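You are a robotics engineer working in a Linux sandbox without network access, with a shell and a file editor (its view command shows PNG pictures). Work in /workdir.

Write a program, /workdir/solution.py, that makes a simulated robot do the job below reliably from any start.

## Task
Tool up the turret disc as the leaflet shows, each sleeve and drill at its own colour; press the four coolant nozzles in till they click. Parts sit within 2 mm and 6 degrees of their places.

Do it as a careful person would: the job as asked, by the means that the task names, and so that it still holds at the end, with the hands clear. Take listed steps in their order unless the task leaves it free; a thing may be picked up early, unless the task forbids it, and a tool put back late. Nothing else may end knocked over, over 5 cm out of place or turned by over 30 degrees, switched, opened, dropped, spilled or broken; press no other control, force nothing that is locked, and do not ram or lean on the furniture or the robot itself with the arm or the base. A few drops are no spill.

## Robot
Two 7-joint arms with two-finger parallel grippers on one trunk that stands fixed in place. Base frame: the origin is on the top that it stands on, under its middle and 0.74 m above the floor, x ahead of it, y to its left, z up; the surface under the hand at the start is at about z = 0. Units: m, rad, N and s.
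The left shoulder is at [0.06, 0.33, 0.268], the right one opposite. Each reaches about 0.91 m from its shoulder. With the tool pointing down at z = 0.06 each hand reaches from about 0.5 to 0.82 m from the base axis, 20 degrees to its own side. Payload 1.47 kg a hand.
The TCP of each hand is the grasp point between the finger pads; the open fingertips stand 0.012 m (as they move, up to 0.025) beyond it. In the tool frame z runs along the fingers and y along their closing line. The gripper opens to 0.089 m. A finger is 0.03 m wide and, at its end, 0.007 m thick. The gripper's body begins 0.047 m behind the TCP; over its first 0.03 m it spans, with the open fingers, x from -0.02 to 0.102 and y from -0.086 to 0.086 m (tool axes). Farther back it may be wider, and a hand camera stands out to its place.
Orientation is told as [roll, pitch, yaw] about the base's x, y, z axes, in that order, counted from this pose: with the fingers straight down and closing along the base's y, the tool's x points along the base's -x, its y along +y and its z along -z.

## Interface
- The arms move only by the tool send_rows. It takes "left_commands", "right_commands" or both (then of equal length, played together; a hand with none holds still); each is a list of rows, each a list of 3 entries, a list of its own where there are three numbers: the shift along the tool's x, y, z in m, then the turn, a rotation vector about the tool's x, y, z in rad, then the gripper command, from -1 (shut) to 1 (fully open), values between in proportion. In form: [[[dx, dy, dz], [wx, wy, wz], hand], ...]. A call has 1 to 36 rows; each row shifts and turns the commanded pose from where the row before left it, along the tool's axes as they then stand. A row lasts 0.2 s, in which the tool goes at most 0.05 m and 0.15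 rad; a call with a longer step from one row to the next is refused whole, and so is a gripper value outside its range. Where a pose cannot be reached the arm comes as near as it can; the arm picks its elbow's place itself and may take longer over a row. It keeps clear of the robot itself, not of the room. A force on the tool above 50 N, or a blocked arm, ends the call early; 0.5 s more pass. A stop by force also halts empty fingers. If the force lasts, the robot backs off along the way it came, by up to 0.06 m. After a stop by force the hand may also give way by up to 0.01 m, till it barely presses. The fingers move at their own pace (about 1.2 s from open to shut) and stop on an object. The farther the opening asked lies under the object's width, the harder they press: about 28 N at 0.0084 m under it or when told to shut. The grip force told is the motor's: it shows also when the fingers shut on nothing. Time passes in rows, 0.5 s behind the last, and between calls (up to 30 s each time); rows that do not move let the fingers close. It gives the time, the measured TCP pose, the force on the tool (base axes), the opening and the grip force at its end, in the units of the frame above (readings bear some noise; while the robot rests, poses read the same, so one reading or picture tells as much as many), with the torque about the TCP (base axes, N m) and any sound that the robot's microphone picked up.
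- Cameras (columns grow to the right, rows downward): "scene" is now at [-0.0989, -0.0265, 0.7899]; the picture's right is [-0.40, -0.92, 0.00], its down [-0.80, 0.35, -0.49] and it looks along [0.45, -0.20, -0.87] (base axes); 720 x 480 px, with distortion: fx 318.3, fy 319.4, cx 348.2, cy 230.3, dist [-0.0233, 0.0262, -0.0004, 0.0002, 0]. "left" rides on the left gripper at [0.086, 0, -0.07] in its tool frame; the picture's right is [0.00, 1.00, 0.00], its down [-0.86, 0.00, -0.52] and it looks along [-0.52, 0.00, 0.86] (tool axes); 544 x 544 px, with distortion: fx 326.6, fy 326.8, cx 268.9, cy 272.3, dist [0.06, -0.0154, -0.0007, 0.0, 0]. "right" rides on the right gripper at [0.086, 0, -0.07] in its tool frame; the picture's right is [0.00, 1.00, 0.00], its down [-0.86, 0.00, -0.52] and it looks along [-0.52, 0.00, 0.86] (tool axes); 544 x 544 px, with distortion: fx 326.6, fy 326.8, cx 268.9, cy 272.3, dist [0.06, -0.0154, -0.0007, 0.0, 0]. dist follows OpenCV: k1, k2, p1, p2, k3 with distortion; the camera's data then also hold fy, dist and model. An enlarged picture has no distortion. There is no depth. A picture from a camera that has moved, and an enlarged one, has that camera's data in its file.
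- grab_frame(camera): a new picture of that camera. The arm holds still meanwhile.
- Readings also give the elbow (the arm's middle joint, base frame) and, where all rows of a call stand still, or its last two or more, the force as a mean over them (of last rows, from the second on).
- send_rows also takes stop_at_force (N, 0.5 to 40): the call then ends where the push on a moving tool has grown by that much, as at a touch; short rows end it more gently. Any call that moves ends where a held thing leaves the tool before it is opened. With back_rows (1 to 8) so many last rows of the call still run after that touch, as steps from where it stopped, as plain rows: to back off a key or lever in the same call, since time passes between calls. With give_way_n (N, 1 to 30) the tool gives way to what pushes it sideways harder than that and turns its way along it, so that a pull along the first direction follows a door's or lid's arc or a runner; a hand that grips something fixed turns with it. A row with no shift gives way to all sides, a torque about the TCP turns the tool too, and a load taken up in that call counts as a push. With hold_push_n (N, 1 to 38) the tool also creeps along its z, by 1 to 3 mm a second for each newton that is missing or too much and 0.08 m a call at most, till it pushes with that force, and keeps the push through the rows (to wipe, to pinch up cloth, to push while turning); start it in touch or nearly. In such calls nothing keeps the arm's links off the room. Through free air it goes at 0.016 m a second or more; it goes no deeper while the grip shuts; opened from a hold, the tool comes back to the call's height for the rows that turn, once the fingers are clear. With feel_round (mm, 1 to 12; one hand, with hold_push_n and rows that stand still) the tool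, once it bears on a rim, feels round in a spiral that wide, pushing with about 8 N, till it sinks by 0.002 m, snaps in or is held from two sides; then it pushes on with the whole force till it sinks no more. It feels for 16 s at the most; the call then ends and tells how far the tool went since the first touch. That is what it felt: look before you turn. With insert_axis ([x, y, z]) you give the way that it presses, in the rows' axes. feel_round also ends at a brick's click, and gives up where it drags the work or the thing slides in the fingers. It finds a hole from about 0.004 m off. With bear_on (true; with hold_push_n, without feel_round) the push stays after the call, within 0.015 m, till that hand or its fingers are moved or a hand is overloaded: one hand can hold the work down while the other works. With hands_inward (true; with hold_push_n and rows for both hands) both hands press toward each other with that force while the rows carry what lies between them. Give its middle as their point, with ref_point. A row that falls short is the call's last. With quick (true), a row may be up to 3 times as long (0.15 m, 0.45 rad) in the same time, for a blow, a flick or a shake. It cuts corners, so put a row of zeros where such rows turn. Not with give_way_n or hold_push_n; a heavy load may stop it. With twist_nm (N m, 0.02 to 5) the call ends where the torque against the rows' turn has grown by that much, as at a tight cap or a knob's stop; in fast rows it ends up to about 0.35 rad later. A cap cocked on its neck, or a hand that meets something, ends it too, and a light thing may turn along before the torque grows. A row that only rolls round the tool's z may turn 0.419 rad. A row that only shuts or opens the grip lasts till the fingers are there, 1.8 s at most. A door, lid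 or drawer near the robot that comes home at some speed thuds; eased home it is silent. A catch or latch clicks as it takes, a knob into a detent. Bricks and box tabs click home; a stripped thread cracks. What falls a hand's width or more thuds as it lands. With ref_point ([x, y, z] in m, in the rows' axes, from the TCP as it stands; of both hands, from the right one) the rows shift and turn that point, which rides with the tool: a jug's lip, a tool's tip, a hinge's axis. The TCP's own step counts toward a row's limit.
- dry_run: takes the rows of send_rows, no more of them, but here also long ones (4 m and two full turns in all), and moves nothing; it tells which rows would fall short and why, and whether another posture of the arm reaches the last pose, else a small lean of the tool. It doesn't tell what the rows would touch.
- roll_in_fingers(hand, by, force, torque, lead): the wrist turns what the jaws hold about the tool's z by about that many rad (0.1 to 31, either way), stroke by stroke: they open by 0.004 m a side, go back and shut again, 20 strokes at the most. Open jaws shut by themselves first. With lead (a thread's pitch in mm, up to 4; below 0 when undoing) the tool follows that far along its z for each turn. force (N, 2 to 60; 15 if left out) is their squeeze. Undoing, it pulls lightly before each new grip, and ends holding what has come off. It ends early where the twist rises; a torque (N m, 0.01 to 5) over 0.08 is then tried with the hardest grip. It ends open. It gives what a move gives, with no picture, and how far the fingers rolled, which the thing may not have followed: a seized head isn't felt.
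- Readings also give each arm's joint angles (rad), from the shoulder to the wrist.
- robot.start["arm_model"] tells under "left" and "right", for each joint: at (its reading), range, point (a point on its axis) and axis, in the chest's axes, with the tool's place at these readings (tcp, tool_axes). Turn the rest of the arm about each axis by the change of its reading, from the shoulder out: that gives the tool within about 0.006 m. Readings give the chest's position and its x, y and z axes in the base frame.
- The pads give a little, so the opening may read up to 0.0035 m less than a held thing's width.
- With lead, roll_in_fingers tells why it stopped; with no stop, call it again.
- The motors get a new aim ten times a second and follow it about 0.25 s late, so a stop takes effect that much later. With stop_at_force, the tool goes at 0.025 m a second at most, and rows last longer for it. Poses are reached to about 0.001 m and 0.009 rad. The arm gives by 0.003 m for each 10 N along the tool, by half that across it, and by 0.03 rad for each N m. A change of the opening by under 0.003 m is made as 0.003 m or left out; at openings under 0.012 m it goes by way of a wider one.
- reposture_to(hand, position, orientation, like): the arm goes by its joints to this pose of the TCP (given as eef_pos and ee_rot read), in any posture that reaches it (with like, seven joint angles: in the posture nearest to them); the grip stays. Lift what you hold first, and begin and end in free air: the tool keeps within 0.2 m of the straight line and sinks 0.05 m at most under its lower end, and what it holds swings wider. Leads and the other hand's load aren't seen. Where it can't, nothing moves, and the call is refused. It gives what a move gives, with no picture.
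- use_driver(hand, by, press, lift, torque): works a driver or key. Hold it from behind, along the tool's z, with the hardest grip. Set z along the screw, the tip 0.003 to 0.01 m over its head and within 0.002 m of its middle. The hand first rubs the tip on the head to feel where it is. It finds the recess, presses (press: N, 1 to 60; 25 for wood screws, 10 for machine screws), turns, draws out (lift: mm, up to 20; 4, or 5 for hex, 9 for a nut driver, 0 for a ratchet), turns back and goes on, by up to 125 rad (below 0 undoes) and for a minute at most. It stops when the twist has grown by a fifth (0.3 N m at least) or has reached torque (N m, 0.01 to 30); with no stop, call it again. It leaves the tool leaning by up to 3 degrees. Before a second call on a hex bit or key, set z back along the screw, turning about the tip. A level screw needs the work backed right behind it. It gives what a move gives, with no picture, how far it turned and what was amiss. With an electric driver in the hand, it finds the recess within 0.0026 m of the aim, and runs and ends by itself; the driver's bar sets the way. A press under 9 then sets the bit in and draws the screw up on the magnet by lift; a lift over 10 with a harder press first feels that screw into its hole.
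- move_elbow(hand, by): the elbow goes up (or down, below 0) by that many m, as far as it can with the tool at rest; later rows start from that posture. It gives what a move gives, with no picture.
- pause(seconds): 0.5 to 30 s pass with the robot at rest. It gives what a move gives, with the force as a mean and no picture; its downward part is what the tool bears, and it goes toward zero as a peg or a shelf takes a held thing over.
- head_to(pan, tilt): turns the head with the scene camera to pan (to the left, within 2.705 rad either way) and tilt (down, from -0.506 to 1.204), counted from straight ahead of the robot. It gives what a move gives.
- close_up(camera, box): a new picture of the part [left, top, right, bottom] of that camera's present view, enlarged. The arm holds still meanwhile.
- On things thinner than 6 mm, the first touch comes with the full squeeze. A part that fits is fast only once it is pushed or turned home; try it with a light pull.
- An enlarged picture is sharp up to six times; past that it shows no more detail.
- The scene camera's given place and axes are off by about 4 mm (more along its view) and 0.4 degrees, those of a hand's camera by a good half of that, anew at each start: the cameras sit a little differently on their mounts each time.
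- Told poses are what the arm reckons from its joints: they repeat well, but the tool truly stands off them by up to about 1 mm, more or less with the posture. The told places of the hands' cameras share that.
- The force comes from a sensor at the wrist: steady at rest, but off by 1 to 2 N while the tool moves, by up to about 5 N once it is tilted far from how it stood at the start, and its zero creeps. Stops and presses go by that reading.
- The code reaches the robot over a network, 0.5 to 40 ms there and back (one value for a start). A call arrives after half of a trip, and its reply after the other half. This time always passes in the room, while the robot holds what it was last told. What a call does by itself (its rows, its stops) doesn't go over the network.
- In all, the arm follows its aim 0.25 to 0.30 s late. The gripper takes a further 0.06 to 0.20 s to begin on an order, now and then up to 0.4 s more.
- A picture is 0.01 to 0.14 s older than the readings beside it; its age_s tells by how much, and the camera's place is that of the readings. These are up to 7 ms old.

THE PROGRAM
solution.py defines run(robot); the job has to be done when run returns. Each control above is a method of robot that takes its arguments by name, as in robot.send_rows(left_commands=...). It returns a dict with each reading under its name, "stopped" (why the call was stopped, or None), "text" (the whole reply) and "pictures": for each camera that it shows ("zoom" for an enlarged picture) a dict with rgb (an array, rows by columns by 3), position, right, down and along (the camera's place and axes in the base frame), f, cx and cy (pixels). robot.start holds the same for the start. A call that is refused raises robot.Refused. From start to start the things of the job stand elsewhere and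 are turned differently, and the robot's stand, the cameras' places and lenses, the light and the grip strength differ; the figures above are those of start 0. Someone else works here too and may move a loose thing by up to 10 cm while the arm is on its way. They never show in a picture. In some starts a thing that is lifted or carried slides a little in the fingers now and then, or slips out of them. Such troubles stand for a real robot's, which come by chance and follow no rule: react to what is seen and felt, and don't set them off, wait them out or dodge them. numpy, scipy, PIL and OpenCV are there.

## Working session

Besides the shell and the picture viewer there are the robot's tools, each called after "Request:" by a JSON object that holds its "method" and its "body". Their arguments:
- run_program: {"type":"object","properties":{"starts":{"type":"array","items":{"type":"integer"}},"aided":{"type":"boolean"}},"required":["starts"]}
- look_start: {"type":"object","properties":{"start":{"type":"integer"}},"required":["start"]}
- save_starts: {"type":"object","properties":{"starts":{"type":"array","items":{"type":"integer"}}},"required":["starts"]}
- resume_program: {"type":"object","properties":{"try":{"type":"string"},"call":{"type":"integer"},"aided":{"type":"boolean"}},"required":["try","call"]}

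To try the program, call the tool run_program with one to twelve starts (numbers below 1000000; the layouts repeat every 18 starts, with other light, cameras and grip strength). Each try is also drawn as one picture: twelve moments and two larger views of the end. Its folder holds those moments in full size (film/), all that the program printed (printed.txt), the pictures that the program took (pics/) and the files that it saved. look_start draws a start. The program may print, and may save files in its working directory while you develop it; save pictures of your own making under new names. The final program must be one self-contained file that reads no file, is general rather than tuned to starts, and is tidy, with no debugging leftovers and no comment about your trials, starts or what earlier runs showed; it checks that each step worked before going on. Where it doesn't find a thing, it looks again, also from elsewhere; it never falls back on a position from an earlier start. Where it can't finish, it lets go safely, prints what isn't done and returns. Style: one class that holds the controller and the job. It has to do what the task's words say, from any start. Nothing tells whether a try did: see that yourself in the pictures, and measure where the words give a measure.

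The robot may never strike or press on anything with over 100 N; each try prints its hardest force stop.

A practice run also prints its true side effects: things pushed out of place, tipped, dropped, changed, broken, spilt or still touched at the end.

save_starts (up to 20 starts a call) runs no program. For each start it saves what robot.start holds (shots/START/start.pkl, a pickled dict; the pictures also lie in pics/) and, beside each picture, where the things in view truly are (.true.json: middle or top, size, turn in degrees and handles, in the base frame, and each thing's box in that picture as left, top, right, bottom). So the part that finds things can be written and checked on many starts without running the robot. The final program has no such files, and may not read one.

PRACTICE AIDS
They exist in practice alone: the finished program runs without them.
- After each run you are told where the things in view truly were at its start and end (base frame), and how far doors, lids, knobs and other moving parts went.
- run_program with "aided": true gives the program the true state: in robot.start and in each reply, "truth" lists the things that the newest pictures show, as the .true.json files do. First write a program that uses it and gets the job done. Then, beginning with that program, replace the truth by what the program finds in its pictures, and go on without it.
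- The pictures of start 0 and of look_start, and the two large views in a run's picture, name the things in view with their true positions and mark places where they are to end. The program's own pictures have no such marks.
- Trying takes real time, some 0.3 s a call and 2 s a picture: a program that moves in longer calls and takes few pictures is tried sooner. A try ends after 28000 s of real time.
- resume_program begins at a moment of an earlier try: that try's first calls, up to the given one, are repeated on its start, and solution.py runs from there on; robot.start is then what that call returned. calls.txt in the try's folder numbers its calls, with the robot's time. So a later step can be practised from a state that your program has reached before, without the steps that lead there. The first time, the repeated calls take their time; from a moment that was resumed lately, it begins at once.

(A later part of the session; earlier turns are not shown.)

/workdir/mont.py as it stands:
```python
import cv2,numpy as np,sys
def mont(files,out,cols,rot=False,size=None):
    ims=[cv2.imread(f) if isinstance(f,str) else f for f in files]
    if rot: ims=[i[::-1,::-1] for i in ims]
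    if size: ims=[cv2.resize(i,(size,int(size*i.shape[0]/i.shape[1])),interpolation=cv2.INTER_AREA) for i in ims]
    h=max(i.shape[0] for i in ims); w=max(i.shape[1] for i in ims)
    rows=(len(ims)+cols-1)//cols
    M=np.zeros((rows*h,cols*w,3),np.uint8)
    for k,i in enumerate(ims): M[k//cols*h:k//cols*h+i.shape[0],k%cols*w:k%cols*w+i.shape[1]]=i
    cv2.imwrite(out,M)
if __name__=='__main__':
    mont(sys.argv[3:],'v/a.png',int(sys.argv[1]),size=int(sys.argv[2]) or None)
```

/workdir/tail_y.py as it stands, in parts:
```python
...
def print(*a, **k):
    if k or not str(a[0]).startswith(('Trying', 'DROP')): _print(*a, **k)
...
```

```bash
cd /workdir && sed -n 1130,1500p solution.py
```

```text
        part.pose = pose
        agree = self.fit([view], [part], frame(moved(pose, part.shape.middle)), (0.0015, 0.0015, 0.0015, 0, 0, 0),
                         (0.001, 0.001, 0.001, 0.005, 0.005, 0.005))
        if part.name.endswith("drill"):
            band, flutes = self.tint(view, part), self.tint(view, part, 0.013)
            if hue_gap(band, part.name.split()[0]) > 0.6 or np.linalg.norm(band - flutes) < 0.25:
                agree *= 0.65
        part.pose = None
        return agree

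    def views_of(self, point, half, turn):
        """Enlarged pictures of a place from two sides, as far as the hand can have them."""
        views = []
        for yaw in self.polar(frame(point))[0] + turn + np.array([2, 6, 1, 5, 3, 7, 0, 4]) * PI / 4:
            if (len(views) < 2 and all(abs(wrapped(yaw - yaw_of(view.tool))) > 1.3 for view in views)
                    and self.view_from(point, 0.3, yaw)):
                views.append(self.look(self.around(frame(point), half)))
        return views

    def spot_part(self, part, place):
        """The part's pose if it lies near that place and new views bear that out."""
        over_disc = np.linalg.norm(place - self.fixtures["disc"].pose[:2, 3]) < 0.12
        point = np.r_[place, 0.11 if over_disc else 0.05]
        self.unwind()
        views = self.views_of(point, 0.115, 0)
        if len(views) < 2:
            return None
        seats = [fixture.pose @ local for fixture, local in ((part.home, part.slot), (self.fixtures["disc"], part.seat))
                 if local is not None and np.linalg.norm((fixture.pose @ local)[:2, 3] - place) < 0.07]
        for seat in seats:
            if not part.shape.keyed and all(self.agreement(view, part, seat) > 0.6 for view in views):
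                return seat
        found = [self.settle(views, part, pose) for pose in (part.last, *seats)]
        if not any(evidence > 0.2 and agree > 0.78 for evidence, agree, _ in found):
            found += [self.settle(order, part, pose)
                      for order in (views, views[::-1]) for pose in self.guesses(order[0], part, point)]
        evidence, agree, pose = max(found, key=lambda match: match[0])
        if evidence < 0.08:
            return None
        middle = pose @ frame(part.shape.middle)
        views = self.views_of(middle[:3, 3], 0.07, PI / 4)
        if len(views) < 2:
            return None
        turns = [(0, 0, 0), (PI, 0, 0), *0.25 * np.eye(3)[:2], *-0.25 * np.eye(3)[:2]]
        turns += [(0, 0, turn) for turn in np.arange(1, 8) * PI / 4 if part.shape.keyed]
        found = [self.settle(views, part, middle @ nudge([0, 0, 0, *turn]) @ frame(-part.shape.middle))
                 for turn in turns]
        evidence, agree, pose = max(found, key=lambda match: match[0])
        return pose if evidence > 0.12 and agree > 0.6 else None

    @staticmethod
    def search_places(part):
        """Where a part was last known, then its slot, then places farther and farther round."""
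        last = part.last[:2, 3]
        yield last
        slot = (part.home.pose @ part.slot)[:2, 3]
        if np.linalg.norm(slot - last) > 0.03:
            yield slot
        for shift in sorted(itertools.product(range(-3, 4), repeat=2), key=np.linalg.norm)[1:37]:
            yield last + 0.085 * np.array(shift)

    def search(self, part):
        """Looks for a part with one hand and then the other; the racks that it may lie by are measured anew."""
        self.opening[self.hand] = OPEN
        unmeasured = list(RACKS)
        for hand in sorted(self.hands(), key=lambda hand: max(self.polar(part.last, hand)[1], 0.72)):
            for place in self.search_places(part):
                for name in [n for n in unmeasured if np.linalg.norm(self.fixtures[n].pose[:2, 3] - place) < 0.2]:
                    unmeasured.remove(name)
                    self.examine(self.fixtures[name])
                self.use(hand)
                part.pose = self.spot_part(part, place)
                if part.pose is not None:
                    self.enter_found(part)
                    return
        raise Lost(f"the {part.name} is nowhere to be seen")

    def enter_found(self, part):
        """Notes whether a part that was found is back in its slot, and looks again at the leaflet if it lies there."""
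        if not part.shape.keyed:
            part.pose = part.pose @ upright(yaw=np.arctan2(part.pose[2, 1], part.pose[2, 0]))
        slot, leaflet = part.home.pose @ part.slot, self.fixtures.get("leaflet")
        miss = inverse(slot) @ part.pose
        if self.stands_in(part, slot) and miss[2, 3] < 0.004:
            part.on, part.pose = part.home, slot @ upright(yaw=yaw_of(miss))
        elif leaflet and self.clearance([part.pose], part.shape.corners, things=[leaflet]) < -0.003:
            self.find_leaflet(list(itertools.islice(self.survey_views(), 4)))

    @staticmethod
    def stands_in(part, seat):
        miss = inverse(seat) @ part.pose
        return np.hypot(*miss[:2, 3]) < 0.0025 and miss[2, 2] > 0.995 and miss[2, 3] < part.shape.sunk - 0.001

    def lose_track(self, part):
        """Notes that a part has to be looked for before the work on it goes on."""
        part.last = self.tool() @ self.in_hand if part is self.held else part.pose
        part.pose = part.on = self.held = None

    # ------------------------------------------------------------ planning a move

    @staticmethod
    def hover_height(part):
        """How far from its grasp the hand stands to look at a part, and how far it lifts it."""
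        return max(0.06, part.shape.sunk + part.shape.hold + 0.012)

    @staticmethod
    def pad_depth(part, grasps, direction):
        """How far the pads keep along a direction in the part's frame, at the least."""
        tip = fingertip(part.grip.width)
        corners = np.array([(x, 0, z, 1) for x in (-0.015, 0.015) for z in (tip, tip - 0.04)])
        return (np.asarray(direction) @ grasps[..., :3, :] @ corners.T).min(-1)

    def shortfall(self, part, grasps):
        """How far over its seat a part has to be let go, so that the fingertips stay clear."""
        return np.maximum(part.shape.sunk - part.shape.stem + 0.0015 - self.pad_depth(part, grasps, (0, 0, 1)), 0)

    @staticmethod
    def righting_stage(part):
        """Where a fallen part is stood up: in its slot, or on the disc if flat sides set it square in the jaws."""
        return 0 if part.name in BIT_ENDS else 1

    def grasps(self, part, stage):
        """Groups of grasps, the handiest group first: the tool's poses in the part's frame, and their drawbacks.

        The part's grip is set to that of each group in turn.
        """
        shape = part.shape
        if part is self.held:
            if part.grip.stage <= stage:
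                yield inverse(self.in_hand)[None], np.zeros(1)
            return
        part.grip = shape.grips[0]
        for tilts in ((0,), (0.1, -0.1), (0.2, -0.2), (0.4, -0.4)) if part.pose[2, 2] > 0.98 else ():
            turn, tilt = np.array(list(itertools.product(part.grip.turns, tilts))).T
            grasps = np.array([frame((0, 0, shape.tips + 0.015 * abs(np.sin(b))), tool_axes(a, b))
                               for a, b in zip(turn, tilt)])
            yield backed(grasps, fingertip(part.grip.width)), 0.3 * np.abs(np.sin(turn)) * shape.keyed
        for part.grip in [grip for grip in shape.grips if stage >= max(grip.stage, self.righting_stage(part))]:
            yield self.slanted_grasps(part)

    def slanted_grasps(self, part):
        """Grasps from all round on a part that leans or lies; a light one may be taken with the very pad's edge."""
        grip, grasps, drawbacks = part.grip, [], []
        least = 0.004 if part.shape.keyed else 0.002
        spots = list(itertools.product(np.linspace(-1, 1, 7) * (0.015 - least), {least, 0.004, 0.008, 0.014}))
        for turn, tilt, roll in itertools.product(grip.turns, np.radians(np.arange(-180, 180, 9)), grip.rolls):
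            axes = tool_axes(turn, tilt, roll)
            closing, pointing = part.pose[2, :3] @ axes[:, 1:]
            if pointing < -0.3 and abs(closing) < (0.8 if part.shape.keyed else 0.3):
                for centre, (across, deep) in itertools.product(grip.centres, spots):
                    grasps.append(frame(centre - axes @ (across, 0, fingertip(grip.width) - deep), axes))
                    drawbacks.append(0.005 / min(0.015 - abs(across), deep))
        grasps = np.reshape(grasps, (-1, 4, 4))
        depths = (inverse(grasps)[:, 2, :3] @ part.shape.corners.T).min(1) + inverse(grasps)[:, 2, 3]
        fits = (self.pad_depth(part, grasps, grip.beyond[:3]) >= grip.beyond[3]) & (depths > -0.04)
        return grasps[fits], np.array(drawbacks)[fits]

    def twist(self, poses, hand):
        x, y = np.moveaxis(poses[..., :2, 3] - self.shoulder[hand][:2], -1, 0)
        return (yaw_of(poses) - np.arctan2(y, x)) % (2 * PI)

    def strain(self, poses, hand):
        """How ill these poses suit the arm; infinite where they cannot be had."""
        stretches, bends = self.posture([poses, raised(poses, 0.07), backed(poses, 0.07)], hand)
        most, least, bend, twist = stretches.max(0), stretches.min(0), bends.min(0), self.twist(poses, hand)
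        distance, wrist = (np.linalg.norm(pose[..., :2, 3] - self.shoulder[hand][:2], axis=-1)
                           for pose in (poses, backed(poses, 0.2)))
        possible = ((most < 0.646) & (least > 0.136) & (wrist > 0.15) & (abs(twist - PI) < PI - 0.15) & (bend > 0.2)
                    & (poses[..., 2, 2] < -0.25))
        excesses = (60 * (most - 0.62), 60 * (0.16 - least), 30 * (0.2 - wrist), abs(twist - PI) - 2.4,
                    5 * (0.4 - bend), 15 * (0.24 - distance) * np.maximum(np.cos(twist), 0))
        return np.where(possible, np.maximum(excesses, 0).sum(0) + 3 * (1 + poses[..., 2, 2]) ** 2, np.inf)

    def crowding(self, pose, part, points):
        """The want of room at a pose where the hand takes or leaves a part, and on the way there."""
        room = self.clearance([pose], points, [part]) + part.graze
        if room < 0.001:
            return np.inf
        ways = [raised] if pose[2, 2] < -0.999 else [raised, backed]
        poses = [way(pose, length) for way in ways for length in (0.015, 0.045, 0.08)]
        above = self.clearance(poses, points, [part]) + part.graze
        return np.inf if above < 0.001 else 0.002 / room + 0.003 / above

    def takes(self, part, grasps, costs, hand, points):
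        """For each direction of the tool, the best of these grasps that the hand can have: (cost, grasp)."""
        if part is self.held:
            return list(zip(costs, grasps))
        poses, best = part.pose @ grasps, {}
        costs = costs + self.strain(poses, hand)
        for failed in part.failed:
            costs[np.abs((poses - failed) * (1, 1, 1, 20)).max((1, 2)) < 0.08] = np.inf
        for index in np.argsort(costs):
            key = tuple(grasps[index, :3, :3].round(2).ravel())
            least = best.get(key, [np.inf])[0]
            if costs[index] < least and (cost := costs[index] + self.crowding(poses[index], part, points)) < least:
                best[key] = cost, grasps[index]
        return list(best.values())

    def ranked(self, part, takes, goal, hand, points):
        """Pairs of a grasp and a place of the goal, the best first."""
        pairs, queue, crowdings = [], [], {}
        for cost, grasp in takes:
            twist = self.twist(part.pose @ grasp, hand)
            places = raised(goal.places, self.shortfall(part, grasp) * (goal.stage == 1))
            puts = goal.on.pose @ places @ grasp
            swings = abs(twist - self.twist(puts, hand)) + abs(twist - self.twist(self.aim[hand], hand))
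            for total, place in zip(cost + self.strain(puts, hand) + 0.05 * swings, places):
                if total < np.inf:
                    queue.append((total, len(pairs), False))
                    pairs.append((grasp, place))
        heapq.heapify(queue)
        while queue:
            total, index, complete = heapq.heappop(queue)
            grasp, place = pairs[index]
            if complete:
                yield grasp, place
                continue
            put = raised(goal.on.pose @ place @ grasp, self.shortfall(part, grasp) * (goal.stage == 0))
            key = tuple((put.round(3) + 0.0).ravel())
            if key not in crowdings:
                crowdings[key] = self.crowding(put, part, points)
            if crowdings[key] < np.inf:
                heapq.heappush(queue, (total + crowdings[key], index, True))

    def options(self, part, goal, hand):
        """Ways for a hand to take the part to a goal, the best first: (grasp, place)."""
        for grasps, drawbacks in self.grasps(part, goal.stage) if len(goal.places) else ():
            points = np.vstack([self.outline(part.grip.gap), self.outline(part.grip.width)])
            short = self.shortfall(part, grasps) * (goal.stage < 2)
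            allowed = short <= (part.shape.sunk + 0.006 if goal.stage else 0.002)
            costs = drawbacks + 50 * short + 300 * np.maximum(short - 0.7 * part.shape.sunk, 0)
            takes = self.takes(part, grasps[allowed], costs[allowed], hand, points)
            yield from itertools.islice(self.ranked(part, takes, goal, hand, points), 10 if goal.stage < 2 else 60)

    def passable(self, part, grasp, seat):
        """Whether the working hand can go all the way with that grasp."""
        hover, put = self.hover_height(part), seat @ grasp
        poses, start = [], self.polar_now()
        if part is not self.held:
            take = part.pose @ grasp
            poses = next(self.routes(start, self.polar(backed(take, hover)), self.outline(part.grip.gap)), None)
            if not poses:
                return False
            poses, start = poses + [take, raised(take, hover)], self.polar(raised(take, hover))
        keep = range(max(len(poses) - 3, 0), len(poses))
        carried = self.outline(part.grip.width, part, inverse(grasp))
        back = next(self.routes(start, self.polar(raised(put, hover)), carried, [part]), None)
        return bool(back) and self.in_reach(poses + back + [put], [*keep, len(poses) + len(back) - 1])

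    def on_table(self, part, attitudes):
        """Poses of the part at the free spots, tipped and spun like this, pointing in ways not tried before."""
        patch = np.vstack([level(polygon(radius, 24), 0.012) for radius in np.linspace(0, 0.06, 5)])
        spots = [spot for spot in self.free_spots if self.clearance([frame(spot)], patch) > 0.005]
        poses = [upright(*spot, turn) @ nudge([0, 0, 0, 0, tip, 0]) @ upright(0, 0, -part.shape.top / 2, spin)
                 for spot in spots[:4] for turn in TURNS for tip, spin in attitudes]
        return [raised(pose, -moved(pose, part.shape.corners)[:, 2].min())
                for pose in poses if all(pose[:3, 2] @ axis < 0.95 for axis in part.laid)]

    def goals(self, part, local):
        """The stages that a part may be taken to.

        These are the disc, its slot, lying ready to be stood up, lying otherwise, and last the table as it hangs.
        """
        shape, turns = part.shape, [upright(yaw=turn) for turn in TURNS]
        body = shape.points[shape.points[:, 2] >= shape.sunk - shape.stem] + (0, 0, 0.004)
        spins = TURNS[:1] if part.name in BIT_ENDS else TURNS[::3] if shape.keyed else TURNS
        hanging = [(-np.arccos(np.clip(part.pose[2, 2], -1, 1)), -np.arctan2(part.pose[2, 1], part.pose[2, 0]))]
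        stages = [(self.fixtures["disc"], [local] if shape.keyed else [local @ turn for turn in turns]),
                  (part.home, [part.slot @ turn for turn in turns
                               if self.clearance([part.home.pose @ part.slot @ turn], body, [part]) > 0.003]),
                  (self.table, self.on_table(part, [(-PI / 2, spin) for spin in spins])),
                  (self.table, self.on_table(part, [(-PI / 2, PI / 2), (-PI / 2, -PI / 2), (PI, 0)])),
                  (self.table, self.on_table(part, hanging if part.graze else []))]
        return [Record(stage=stage, on=on, places=np.array(places)) for stage, (on, places) in enumerate(stages)]

    def leads_on(self, part, pose, goal):
        """Whether a hand could take the part from that pose to the goal."""
        before = part.pose, part.grip, self.held
        part.pose, self.held = pose, None
        found = any(next(self.options(part, goal, hand), None) for hand in self.hands())
        part.pose, part.grip, self.held = before
        return found

    def plan(self, part, local):
        """The next move of a part, as near to the disc as it can be got: grasp, fixture and place on that."""
        goals, known = self.goals(part, local), {}
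        onward = {1: goals[0], 2: goals[self.righting_stage(part)], 3: goals[2]}
        order = (0, 1) if part.on is part.home else (0, 1, 2, 3)
        if part is self.held:
            order = [stage for stage in (1, 0, 2, 3, 4) if goals[stage].on.name not in part.refused]
        for goal, hand in itertools.product([goals[stage] for stage in order], self.hands()):
            for grasp, place in self.options(part, goal, hand):
                rest = goal.on.pose @ place
                if goal.stage == 1:
                    rest[2, 3] = (goal.on.pose @ part.slot)[2, 3]
                key = (goal.stage, *rest[:3, 0 if part.shape.keyed else 2:].round(3).ravel())
                if key not in known:
                    known[key] = goal.stage not in onward or self.leads_on(part, rest, onward[goal.stage])
                if known[key]:
                    self.use(hand)
                    if self.passable(part, grasp, goal.on.pose @ place):
                        return grasp, goal.on, place
        if part.failed or part.refused or not part.graze:
            part.failed, part.refused, part.graze = [], [], GRAZE
            raise Trouble(f"no untried grasp of the {part.name} has room")
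        self.parts.sort(key=lambda other: other is part)
        raise HemmedIn(f"neither hand can move the {part.name}")

    # ------------------------------------------------------------ handling a part

    def check_pose(self, part):
        """Measures a part anew from where the hand is about to take it; gives whether it is there."""
        shape = part.shape
        view = self.look(self.around(part.pose, 0.055, 0, shape.top))
        if not part.on:
            return self.fit_or_keep(view, [part], frame(moved(part.pose, shape.middle)), (0.002, 0.002, 0, 0, 0, 0.03),
                                    (0.002, 0.002, 0.0002, 0.01, 0.01, 0.03), 0.4)
        turn, enough = 0.1 if shape.keyed else 1e-6, CLEAR if part.last is None else FAINT
        return (self.measure(view, part.on, inverse(part.on.pose) @ part.pose, enough=enough)
                and self.fit_or_keep(view, [part], part.pose, (0.001, 0.001, 0, 0, 0, turn),
                                     (0.0005, 0.0005, 1e-5, 1e-4, 1e-4, turn), 0.3))

    def take_hold(self, part, grasp):
        """Shuts the fingers on a part where it is; gives the tool's pose there."""
        shape = part.shape
        part.failed.append(part.pose @ grasp)
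        self.opening[self.hand] = part.grip.gap
        self.travel(backed(part.pose @ grasp, self.hover_height(part)))
        if not self.check_pose(part):
            part.failed.pop()
            self.lose_track(part)
            raise Trouble(f"the {part.name} is not where it was")
        take = part.pose @ grasp
        near = backed(take, fingertip(part.grip.width) - moved(inverse(grasp), shape.corners)[:, 2].min() + 0.004)
        self.shift_to(near)
        stopped = self.send(self.straight(near, take, 0.005) + [take], stop_at_force=8)
        blocked = stopped and np.linalg.norm((self.tool() - take)[:3, 3]) > 0.0025
        if not blocked:
            self.in_hand = inverse(self.tool()) @ part.pose
            self.in_hand[1, 3] -= moved(self.in_hand, part.grip.centres[0])[1]
            self.set_opening(0)
        if blocked or abs(self.width() - part.grip.width) > 0.005:
            self.set_opening(part.grip.gap)
            self.lose_track(part)
            self.shift_to(near)
            raise Trouble(f"the fingers did not get hold of the {part.name}")
        part.failed.pop()
        return take

    def pick(self, part, grasp):
        take = self.take_hold(part, grasp)
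        self.held, part.on, part.refused = part, None, []
        self.follow(self.straight(take, raised(take, 0.04), 0.008) + [raised(take, self.hover_height(part))])

    def headroom(self, part, shift=np.eye(4)):
        """The gap between a part's way up from its slot and the disc with the bits that are to stand out from it."""
        disc = self.fixtures["disc"]
        things = [disc] + [Record(shape=self.shapes[name], pose=disc.pose @ station_pose(HOLDER_STATIONS[name]))
                           for name in BIT_ENDS if name != part.name]
        way = [raised(shift @ part.pose, height) for height in np.arange(0.02, 0.08, 0.005)]
        return self.clearance(way, part.shape.points[part.shape.points[:, 2] >= 0], things=things)

    def draw_aside(self, part):
        """Draws a rack a little way from the disc by one of its parts, so that this part can come out."""
        rack = part.home
        outward = np.arctan2(*(part.pose - self.fixtures["disc"].pose)[1::-1, 3])
        shifts = [upright(length * np.cos(outward + turn), length * np.sin(outward + turn))
                  for length in np.arange(0.006, 0.035, 0.004) for turn in (0, 0.5, -0.5, 1, -1)]

        def merit(shift):
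            room = self.clearance([shift @ rack.pose], rack.shape.edges[:, :3], self.group(rack))
```

```bash
cd /workdir && sed -n 1500,1830p solution.py
```

```text
            room = self.clearance([shift @ rack.pose], rack.shape.edges[:, :3], self.group(rack))
            return 3 * min(self.headroom(part, shift), 0.007) + min(room, 0.003) - 0.1 * np.linalg.norm(shift[:2, 3])

        shift = max(shifts, key=merit)
        goal = Record(stage=0, on=self.table, places=shift @ part.pose[None])
        for hand in self.hands():
            for grasp, place in self.options(part, goal, hand):
                self.use(hand)
                if self.passable(part, grasp, place):
                    take = self.take_hold(part, grasp)
                    stopped = self.send(self.straight(take, shift @ take, 0.002) + [shift @ take], stop_at_force=30)
                    self.relocate(rack, upright(*(self.tool() - take)[:2, 3]) @ rack.pose)
                    self.set_opening(part.grip.gap)
                    self.shift_to(raised(self.aim[self.hand], self.hover_height(part)), 0.01)
                    self.examine(rack)
                    return

    def make_room(self):
        """Sees to it that no part is caught in its rack under the bit of a holder on the disc."""
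        for part in self.parts:
            if part.on is part.home and not part.home.inspected and self.headroom(part) < 0.015:
                self.examine(part.home)
            if part.on is part.home and part.home.draws < 3 and self.headroom(part) < 0.002:
                part.home.draws += 1
                self.draw_aside(part)

    def measure_held(self, thorough=False):
        """Measures how the part sits in the fingers, where it may have slid and swung; gives whether it was seen."""
        part, shape = self.held, self.held.shape
        slack = self.slack(part, self.in_hand)
        expected = part.pose = self.tool() @ self.in_hand
        view = self.look(self.around(expected, part.grip.width / 2 + 0.012, -shape.stem - slack, shape.top))
        pivot = view.tool @ upright(z=fingertip(part.grip.width) - 0.005)
        turn = 0.15 if part.name == "boring holder" else 0.003
        best, pose = 0.0, expected
        for swing in (0, 0.12, -0.12, 0.24, -0.24, 0.36, -0.36, 0.48, -0.48, 0.6, -0.6):
            span = (0.006, 0, 0.003, 0, 0.07, turn) if swing else (0.002, 0, 0.0025, 0, 0.05, turn)
            for slide in (0, *np.arange(0.004, slack, 0.004), -0.004):
                part.pose = pivot @ nudge([0, 0, 0, 0, swing, 0]) @ inverse(pivot) @ raised(expected, -slide)
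                agree = self.fit([view], [part], pivot, span, (span[0] / 2, 0.0005, 0.003, 0.002, span[4] / 2, turn))
                agree -= 0.05 * (slide != 0) + 0.05 * (swing != 0)
                if agree > best:
                    best, pose = agree, part.pose
                if best > 0.7:
                    break
            if best > (0.7 if thorough or swing else 0.5):
                break
        part.pose = pose if best > 0.35 else expected
        self.in_hand = inverse(view.tool) @ part.pose
        return best > 0.35

    def lower(self, goal, rim, force):
        """Lowers the tool toward a pose till it bears on something, slowly at the rim's height and at the end."""
        heights, height = [], self.aim[self.hand][2, 3] - goal[2, 3]
        while height > -0.004:
            height -= 0.002 if height < 0.008 or -0.002 < height - rim < 0.007 else 0.005
            heights.append(height)
        stopped = self.send([raised(goal, height) for height in heights], stop_at_force=force)
        self.check_hold(stopped)

    def press(self, most, enough, wiggle=0.0):
        """Presses down from a touch, in steps, till there is enough or the most force gets it no farther.

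        Under load the arm gives outward as well as upward, so the aim also leans inward and
        yields to the side force that is left.  A wiggle about the upright eases a tight fit.
        """
        work = self.in_hand if self.held else np.eye(4)
        start, zero = (self.tool() @ work)[:3, 3], self.force()
        axes = (self.aim[self.hand] @ work)[:3, :3]
        bearing = self.polar(self.tool())[0]
        lean, side = np.array([-0.4 * np.cos(bearing), -0.4 * np.sin(bearing), -1]), np.zeros(2)
        here, push, stalls = start, np.zeros(3), 0
        for step in range(30):
            height = here[2]
            depth = self.tool()[2, 3] - self.aim[self.hand][2, 3] + np.clip(0.0006 * (most - push[2]), -0.002, 0.0022)
            twisted = upright(yaw=wiggle * (-1) ** step)[:3, :3] @ axes
            goal = frame(np.r_[start[:2] + side, height] + lean * depth, twisted) @ inverse(work)
            stopped = self.send([goal, goal], loaded=True)
            self.check_hold(stopped)
            here, push = (self.tool() @ work)[:3, 3], self.force() - zero
            side += 0.00015 * push[:2] + 0.3 * (start - here)[:2]
            stalls = stalls + 1 if push[2] > most - 2 and height - here[2] < 0.0002 else 0
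            if stopped or enough(push[2]) or stalls > (3 if wiggle else 0):
                break
        relaxed = frame(here, axes) @ inverse(work)
        self.send(self.straight(self.aim[self.hand], relaxed, 0.006) + [relaxed])

    def check_hold(self, stopped):
        part = self.held
        if part and ("left the tool" in str(stopped) or self.width() < part.grip.width - 0.005):
            self.lose_track(part)
            raise Trouble(f"the {part.name} slipped out of the fingers")

    def push_home(self, part, seat):
        """Presses a part in its hole with the fingertips, a nozzle till it clicks; gives how proud it stands."""
        opening = 0.022 if part.name == "boring holder" else 0
        axes = tool_axes(yaw_of(self.aim[self.hand]), 0)
        home = frame(moved(seat, (0, 0, part.shape.top + fingertip(opening))), axes)
        expected = max(part.pose[2, 3] - seat[2, 3], 0)

        def proud():
            return self.tool()[2, 3] - home[2, 3]

        def enough(push):
            return proud() < -0.005 or (self.clicked or part.name != "nozzle") and push > 12 and proud() < 0.001

        self.opening[self.hand] = self.width()
        self.shift_to(raised(home, expected + 0.01))
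        self.set_opening(opening)
        self.lower(home, expected, 3)
        self.press(42, enough)
        height = proud()
        self.shift_to(raised(home, max(height, 0) + 0.01))
        return height

    def insert(self, seat, snaps):
        """Lowers the held part into its seat as far as the grip can push it; gives how proud it stands."""
        part = self.held
        goal = seat @ inverse(self.in_hand)

        def proud():
            return self.tool()[2, 3] - goal[2, 3]

        def enough(push):
            if snaps:
                return self.clicked or proud() < -0.0008
            return proud() < 0.0008 or push < 2 and proud() < touch - 0.003

        for _ in range(4):
            self.lower(goal, part.shape.sunk, 6)
            touch = proud()
            if touch > 0.0008:
                self.press(18 if snaps else 14, enough, 0 if part.shape.keyed else 0.07)
            if snaps or not 0.0008 < proud() < touch - 0.003:
                break
        if proud() > 0.001 or snaps and not self.clicked:
            self.measure_held()
        part.pose = self.tool() @ self.in_hand
        return part.pose[2, 3] - seat[2, 3]

    def goes_in(self, fixture, local, attempt):
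        """Measures the seat and the held part from over it, and sets the part in; gives whether that worked."""
        part, shape = self.held, self.held.shape
        part.pose = self.tool() @ self.in_hand
        view = self.look(self.around(raised(fixture.pose @ local, shape.sunk - shape.stem), 0.065))
        if not self.measure(view, fixture, local):
            self.examine(fixture)
            self.travel(raised(fixture.pose @ local @ inverse(self.in_hand), self.hover_height(part)))
        self.measure_held(thorough=attempt > 0)
        on_disc, grasp = fixture is not part.home, inverse(self.in_hand)
        seat = fixture.pose @ local
        if not on_disc:
            seat[2, 3] = (fixture.pose @ part.slot)[2, 3] + self.shortfall(part, grasp)
        put = raised(seat @ grasp, 0.003)
        if self.strain(put, self.hand) + self.crowding(put, part, self.outline(part.grip.width)) == np.inf:
            raise Trouble(f"the {part.name} has moved too far in the fingers")
        self.shift_to(raised(seat @ grasp, shape.sunk + 0.012))
        proud = self.insert(seat, on_disc and part.name == "nozzle")
        if proud < (0.003 if shape.keyed or not on_disc else shape.sunk - (0.0025 if attempt < 2 else 0.001)):
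            return True
        self.shift_to(raised(seat @ inverse(self.in_hand), self.hover_height(part)), 0.01)
        return False

    def put(self, fixture, local):
        """Carries the held part to a place on a fixture or on the table, lets go there and draws back."""
        part, hover = self.held, self.hover_height(self.held)
        self.clicked = False
        goal = fixture.pose @ local @ inverse(self.in_hand)
        self.travel(raised(goal, hover))
        if fixture is self.table:
            self.lower(goal, 0, 3)
            part.pose = self.tool() @ self.in_hand
            part.laid.append(local[:3, 2])
        elif not any(self.goes_in(fixture, local, attempt) for attempt in range(3)):
            part.refused.append(fixture.name)
            raise Trouble(f"the {part.name} does not go in")
        self.held = None
        self.set_opening(part.grip.gap)
        proud = part.pose[2, 3] - (fixture.pose @ local)[2, 3]
        if fixture.name != "disc":
            self.lose_track(part)
        way = backed if fixture is self.table else raised
        self.shift_to(way(self.aim[self.hand], hover - max(proud, 0)), 0.02)

    def misplacement(self, part, local):
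        """Looks at a part on the disc; gives its shift and turn from its place."""
        disc = self.fixtures["disc"]
        view = self.look(self.around(disc.pose @ local, 0.055, 0, part.shape.top))
        self.measure(view, disc, local)
        seat = disc.pose @ local
        part.pose = raised(seat, max(part.pose[2, 3] - seat[2, 3], 0))
        turn = 0.08 if part.shape.keyed else 1e-5
        agree = self.fit([view], [part], part.pose, (0.001, 0.001, 0.003, 0, 0, turn),
                         (0.0005, 0.0005, 0.003, 0.01, 0.01, turn))
        miss = step_of(inverse(seat) @ part.pose)
        return miss if agree > 0.3 else None

    def finish(self, part, local):
        """From over a part in its hole: presses it home where it needs that, and checks by touch and by sight."""
        disc, viewpoint, snaps = self.fixtures["disc"], self.aim[self.hand], part.name == "nozzle"
        needs_push = snaps or part.last is not None or part.pose[2, 3] - (disc.pose @ local)[2, 3] > 0.001
        for _ in range(3):
            heights = []
            if needs_push:
                heights.append(self.push_home(part, raised(disc.pose, -disc.pose[2, 3]) @ local))
                part.pose = raised(disc.pose @ local, heights[0])
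                self.opening[self.hand] = part.grip.gap
                self.shift_to(viewpoint, 0.02)
            miss = self.misplacement(part, local)
            if miss is None or abs(miss[5]) > 0.07:
                break
            heights.append(miss[2])
            if heights[0] < -0.004:
                part.seat = None
                break
            needs_push = (min(heights) > 0.0015 or max(heights) > 0.005 or np.hypot(*miss[3:5]) > 0.08
                          or snaps and not self.clicked)
            if not needs_push:
                part.pose, part.on = disc.pose @ local, disc
                return
        self.lose_track(part)
        raise Trouble(f"the {part.name} does not sit right")

    # ------------------------------------------------------------ the job

    def next_part(self, name):
        """A part of that name which is not yet on the disc; sleeves and drills are first told by colour."""
        for fixture in self.fixtures.values():
            kinds = [part.name.split()[-1] for part in self.parts if part.on is fixture]
            if name.split()[-1] in kinds and fixture.name in RACKS and not fixture.inspected:
                self.examine(fixture)
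        for part in self.parts:
            if part.name == name and part.on is not self.fixtures["disc"]:
                return part
        raise Lost(f"there is no {name} left")

    def advance(self, part, local):
        """Takes a part one move nearer to its place on the disc; gives whether it sits there now."""
        disc, part.seat = self.fixtures["disc"], local
        grasp, fixture, place = self.plan(part, local)
        seat = disc.pose @ local
        if (fixture is disc and part is not self.held and self.stands_in(part, seat)
                and not (part.shape.keyed and abs(yaw_of(inverse(seat) @ part.pose)) > 0.05)):
            self.opening[self.hand] = part.grip.gap
            self.travel(raised(part.pose @ grasp, self.hover_height(part)))
        else:
            if part is not self.held:
                self.pick(part, grasp)
            self.put(fixture, place)
        if fixture is disc:
            self.finish(part, place)
        return fixture is disc

    def back_off(self):
        """Goes straight up, as far as that can be done, after something went amiss."""
        start = self.aim[self.hand] = self.tool()
        if start[2, 3] < 0.22:
            stopped = self.send(self.straight(start, raised(start, 0.07), 0.01))
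            if self.held and "left the tool" in str(stopped):
                self.lose_track(self.held)
        if self.held:
            self.held.pose = self.tool() @ self.in_hand

    def mount_part(self, name, local):
        """Mounts one part, with new tries where something goes amiss."""
        part = None
        for _ in range(MOVES_PER_PART):
            try:
                self.unwind()
                if not self.held:
                    self.use(self.hand)
                    for lost in [other for other in self.parts if other.pose is None]:
                        self.search(lost)
                    self.make_room()
                part = part or self.next_part(name)
                if self.advance(part, local):
                    return
            except (Trouble, self.robot.Refused) as trouble:
                print(f"Trying again, as {trouble}.")
                self.back_off()
        raise Lost(f"the {name} could not be mounted")

    def let_go(self):
        """Sets down what the hand holds on whatever lies under it."""
        start = self.aim[self.hand]
        self.send(self.straight(start, raised(start, -start[2, 3]), 0.005), stop_at_force=3)
        self.set_opening(self.held.grip.gap)
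        self.held = None
        self.back_off()

    @staticmethod
    def steps():
        """The leaflet's steps, each a list of parts with their places on the disc."""
        colours = COLOUR_STATIONS.items()
        return [[("nozzle", station_pose(n, NOZZLE_CIRCLE, HUB_TOP)) for _, n in colours],
                [(name, station_pose(n)) for name, n in HOLDER_STATIONS.items()],
                [("boring holder", station_pose(n)) for _, n in colours],
                [(colour + " sleeve", station_pose(n, z=DISC_TOP + BORE_TOP)) for colour, n in colours],
                [(colour + " drill", station_pose(n, z=DISC_TOP + BORE_FLOOR)) for colour, n in colours]]

    def do_step(self, step):
        """Works off one step of the leaflet; a part that is hemmed in waits till the others are away."""
        waiting = 0
        while step:
            try:
                self.mount_part(*step[0])
                step.pop(0)
                waiting = 0
            except HemmedIn:
                waiting += 1
                if self.held or waiting == len(step):
                    raise
                step.append(step.pop(0))

    def run(self):
        try:
            self.survey()
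            for step in self.todo:
                self.do_step(step)
        except (Trouble, Lost, self.robot.Refused) as trouble:
            print(f"Stopped, as {trouble}. Not done: {', '.join(name for step in self.todo for name, _ in step)}.")
        try:
            if self.held:
                self.let_go()
            self.park()
        except (Trouble, self.robot.Refused) as trouble:
            print(f"The hand could not be taken aside, as {trouble}.")


def run(robot):
    TurretJob(robot).run()
```

```bash
cd /workdir && F=""; for s in 66 67 68 69 70 71 72 73 74 75 76 77; do F="$F $(ls runs/042_start$s/pics/*_zoom.png | sort -t/ -k4 -n | tail -1)"; done; python3 mont.py 4 400 $F; cp v/a.png v/end42.png; ls runs/042_start73/film; awk '{print}' runs/042_start73/calls.txt | awk 'NR>1{d=$2-p; if(d>15) print $0, d} {p=$2}' | head -80
```

```text
00_0s.png
01_59s.png
02_116s.png
03_182s.png
04_287s.png
05_518s.png
06_915s.png
07_1168s.png
08_1476s.png
09_1826s.png
10_2264s.png
11_2763s.png
270 392.5 s dry_run 30
279 436.1 s dry_run 30
285 477.6 s dry_run 30
295 518.4 s dry_run 30
316 561.8 s dry_run 30
322 602.1 s dry_run 30
339 645.7 s dry_run 30
345 688.7 s send_rows 31.3
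356 735.9 s dry_run 30
364 776.2 s dry_run 30
370 817.5 s dry_run 30
386 862.9 s dry_run 30
400 915.0 s dry_run 30
406 955.7 s dry_run 30
412 994.8 s dry_run 30
418 1036.6 s dry_run 30.1
431 1081.5 s dry_run 30
437 1123.6 s dry_run 30
458 1168.4 s dry_run 30
482 1234.7 s dry_run 30
489 1261.6 s dry_run 17.8
495 1302.7 s send_rows 31.3
536 1396.7 s dry_run 30
543 1437.2 s dry_run 30
549 1476.3 s dry_run 30
555 1518.1 s dry_run 30
561 1560.7 s send_rows 31.5
590 1637.7 s dry_run 19.8
601 1688.6 s dry_run 30
607 1729.1 s dry_run 30
626 1794.5 s dry_run 30
652 1886.3 s dry_run 30
691 1999.7 s dry_run 30
698 2038.8 s dry_run 24.7
704 2081.0 s dry_run 30
```

View /workdir/v/end42.png

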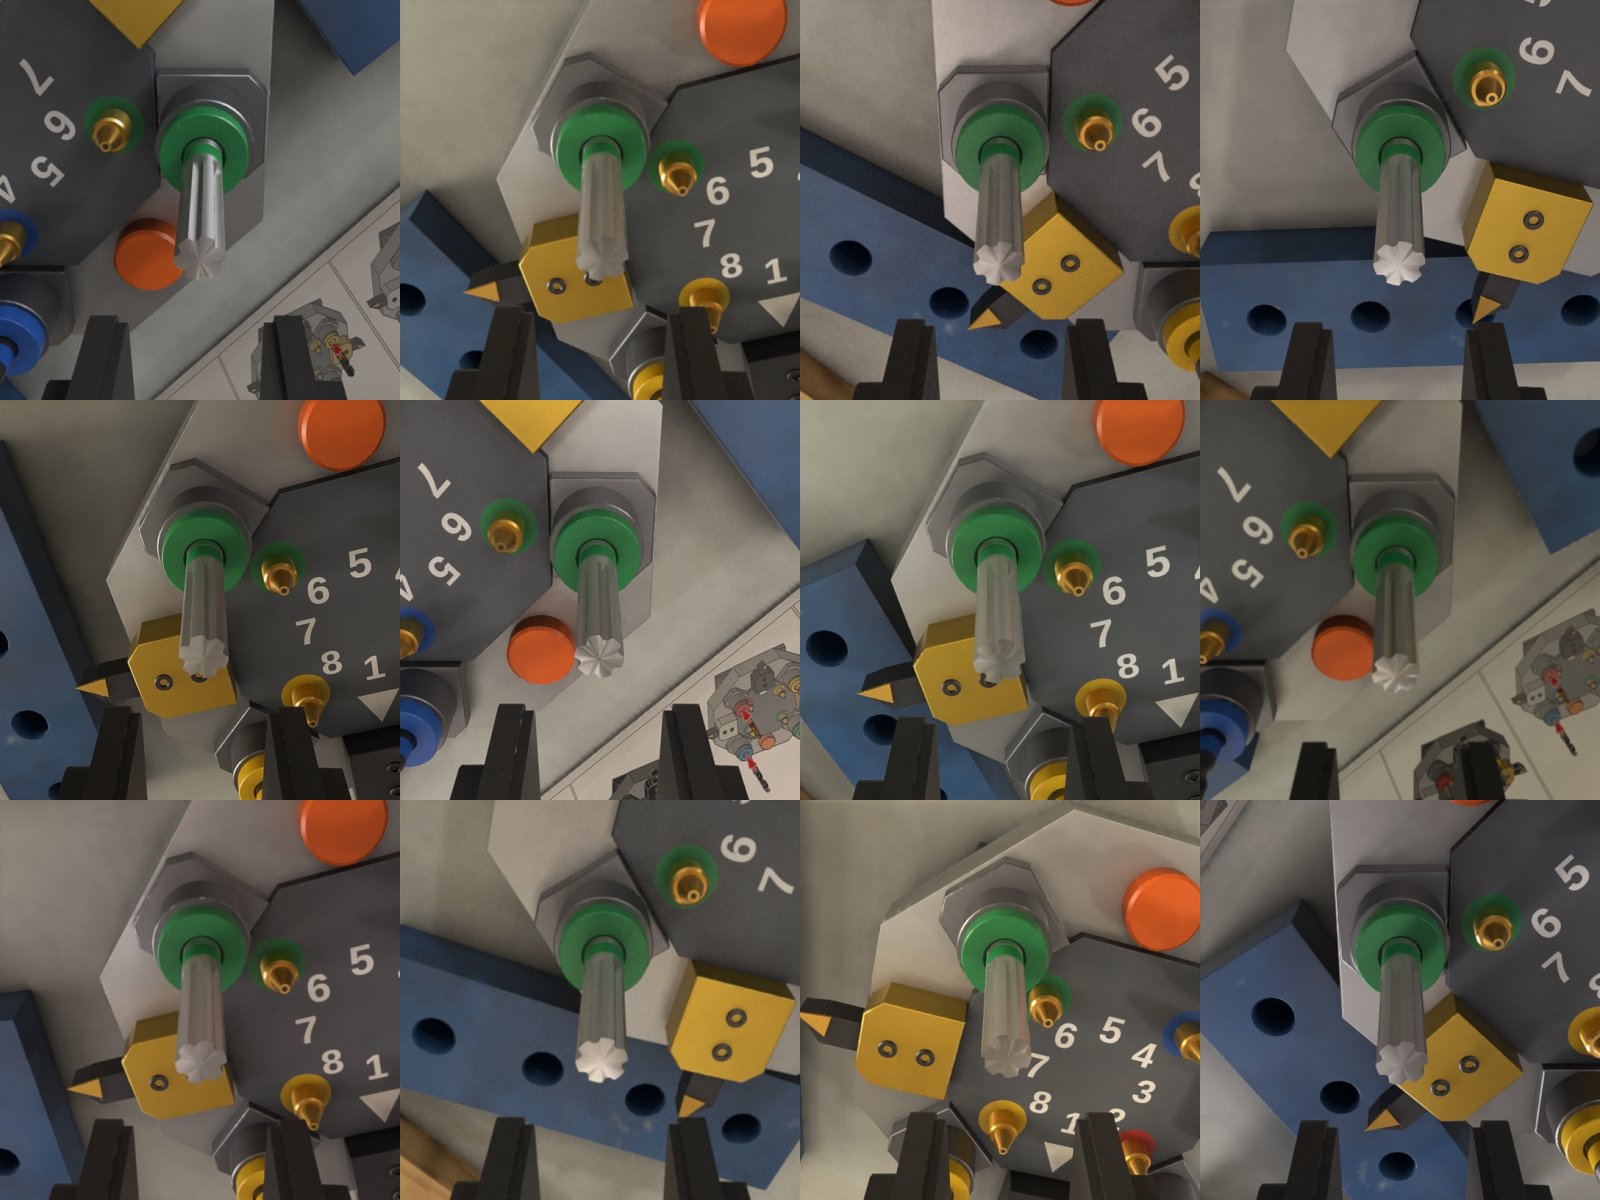

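View /workdir/runs/042_start73/film.png

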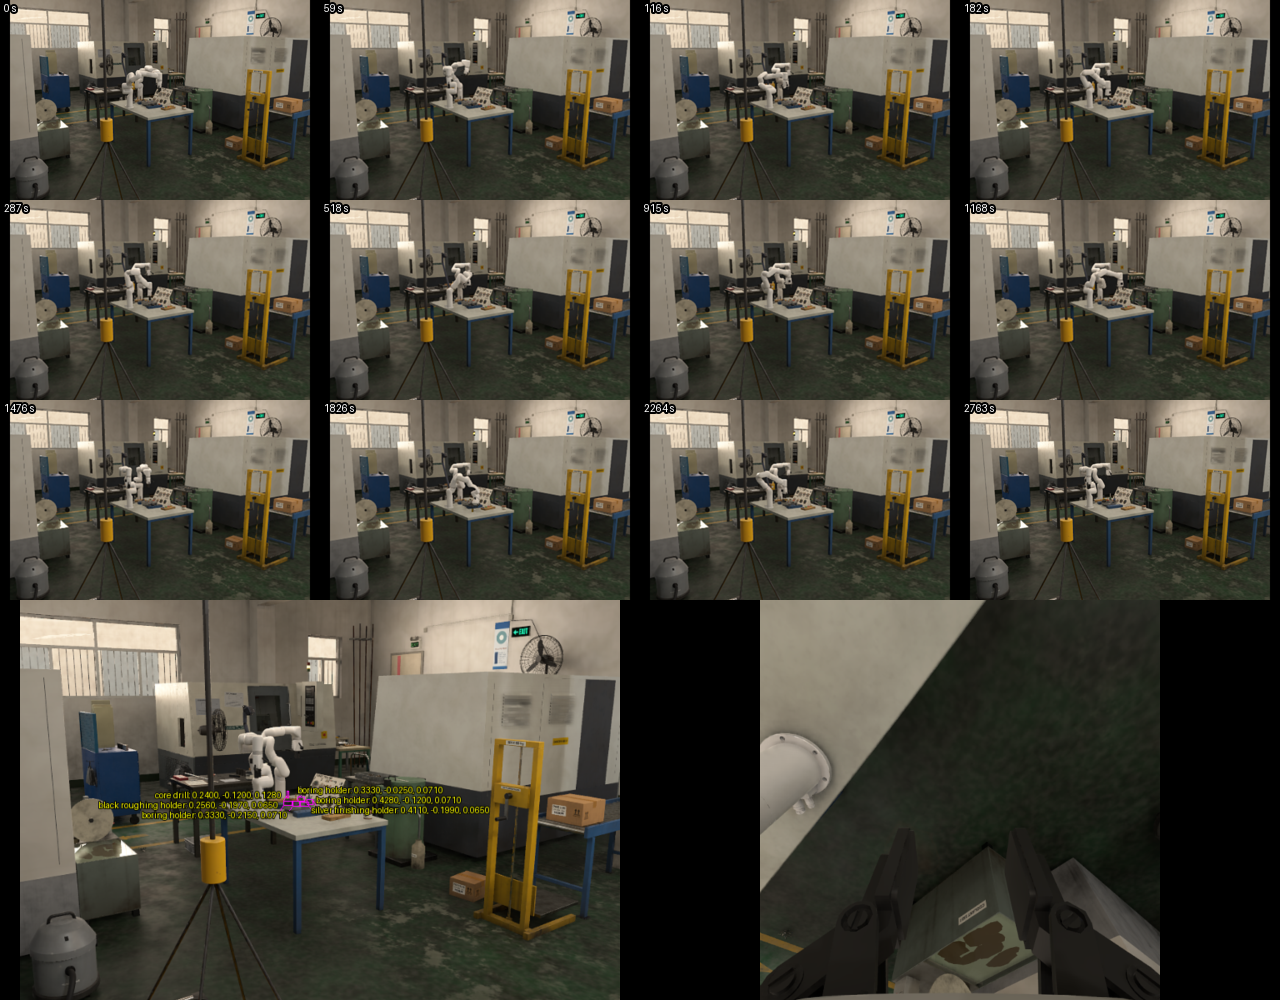

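```bash
cd /workdir && cat > seq.py <<'E'
import sys,glob,cv2,os
from mont import mont
run,lo,hi,cols,size=sys.argv[1],int(sys.argv[2]),int(sys.argv[3]),int(sys.argv[4]),int(sys.argv[5])
fs=sorted(glob.glob(f'runs/{run}/pics/*_zoom.png'),key=lambda f:int(os.path.basename(f).split('_')[0]))
ims=[]
for f in fs:
    n=int(os.path.basename(f).split('_')[0])
    if lo<=n<=hi:
        i=cv2.resize(cv2.imread(f),(size,size),interpolation=cv2.INTER_AREA); cv2.putText(i,str(n),(4,18),0,0.6,(0,255,255),2); ims.append(i)
mont(ims,'v/a.png',cols)
print(len(ims))
E
python3 seq.py 042_start73 235 345 6 270
```

```text
19
```

View /workdir/v/a.png

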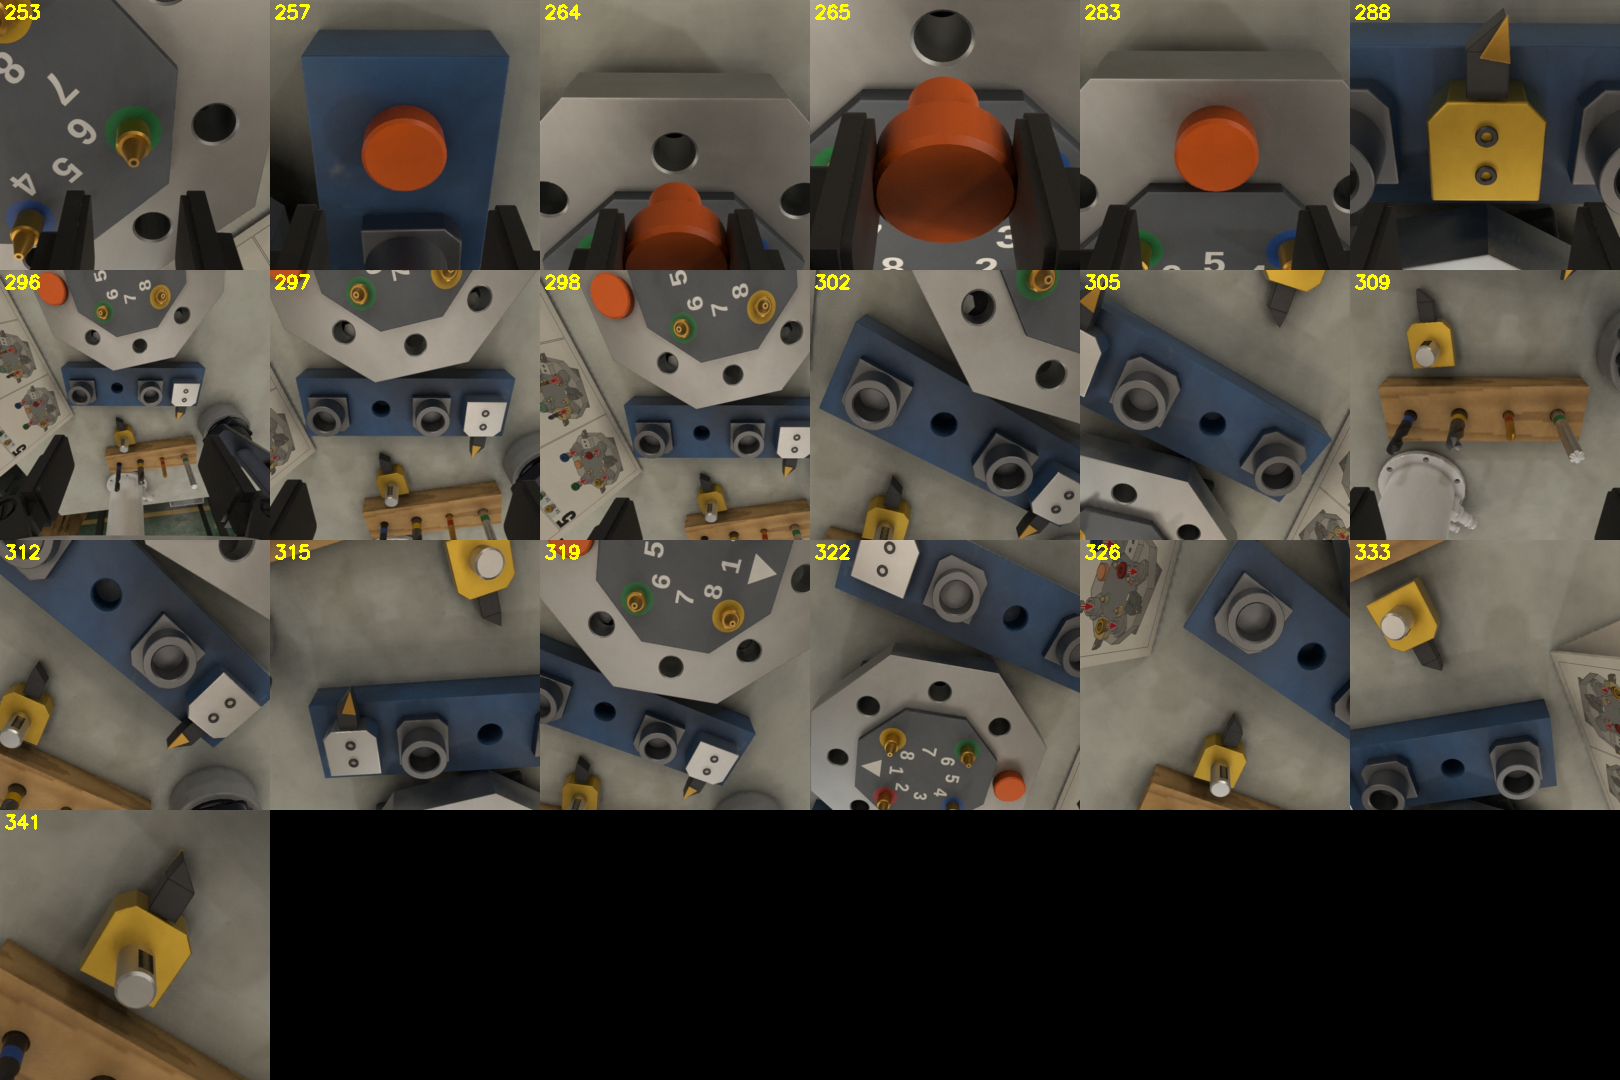

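```bash
cd /workdir && python3 seq.py 042_start73 342 760 10 165; grep -n -E "reposture|move_elbow" runs/042_start73/calls.txt | head -40
```

```text
102
3:3 6.9 s move_elbow
8:8 18.8 s move_elbow
22:22 54.2 s move_elbow
30:30 74.6 s move_elbow
346:346 691.2 s reposture_to
497:497 1310.5 s move_elbow
529:529 1357.6 s reposture_to
563:563 1566.3 s move_elbow
1051:1051 2560.9 s move_elbow
1072:1072 2603.6 s move_elbow
1114:1114 2610.2 s move_elbow
1164:1164 2675.3 s move_elbow
1206:1206 2681.3 s move_elbow
1226:1226 2717.7 s move_elbow
1258:1258 2722.0 s move_elbow
1279:1279 2762.8 s move_elbow
```

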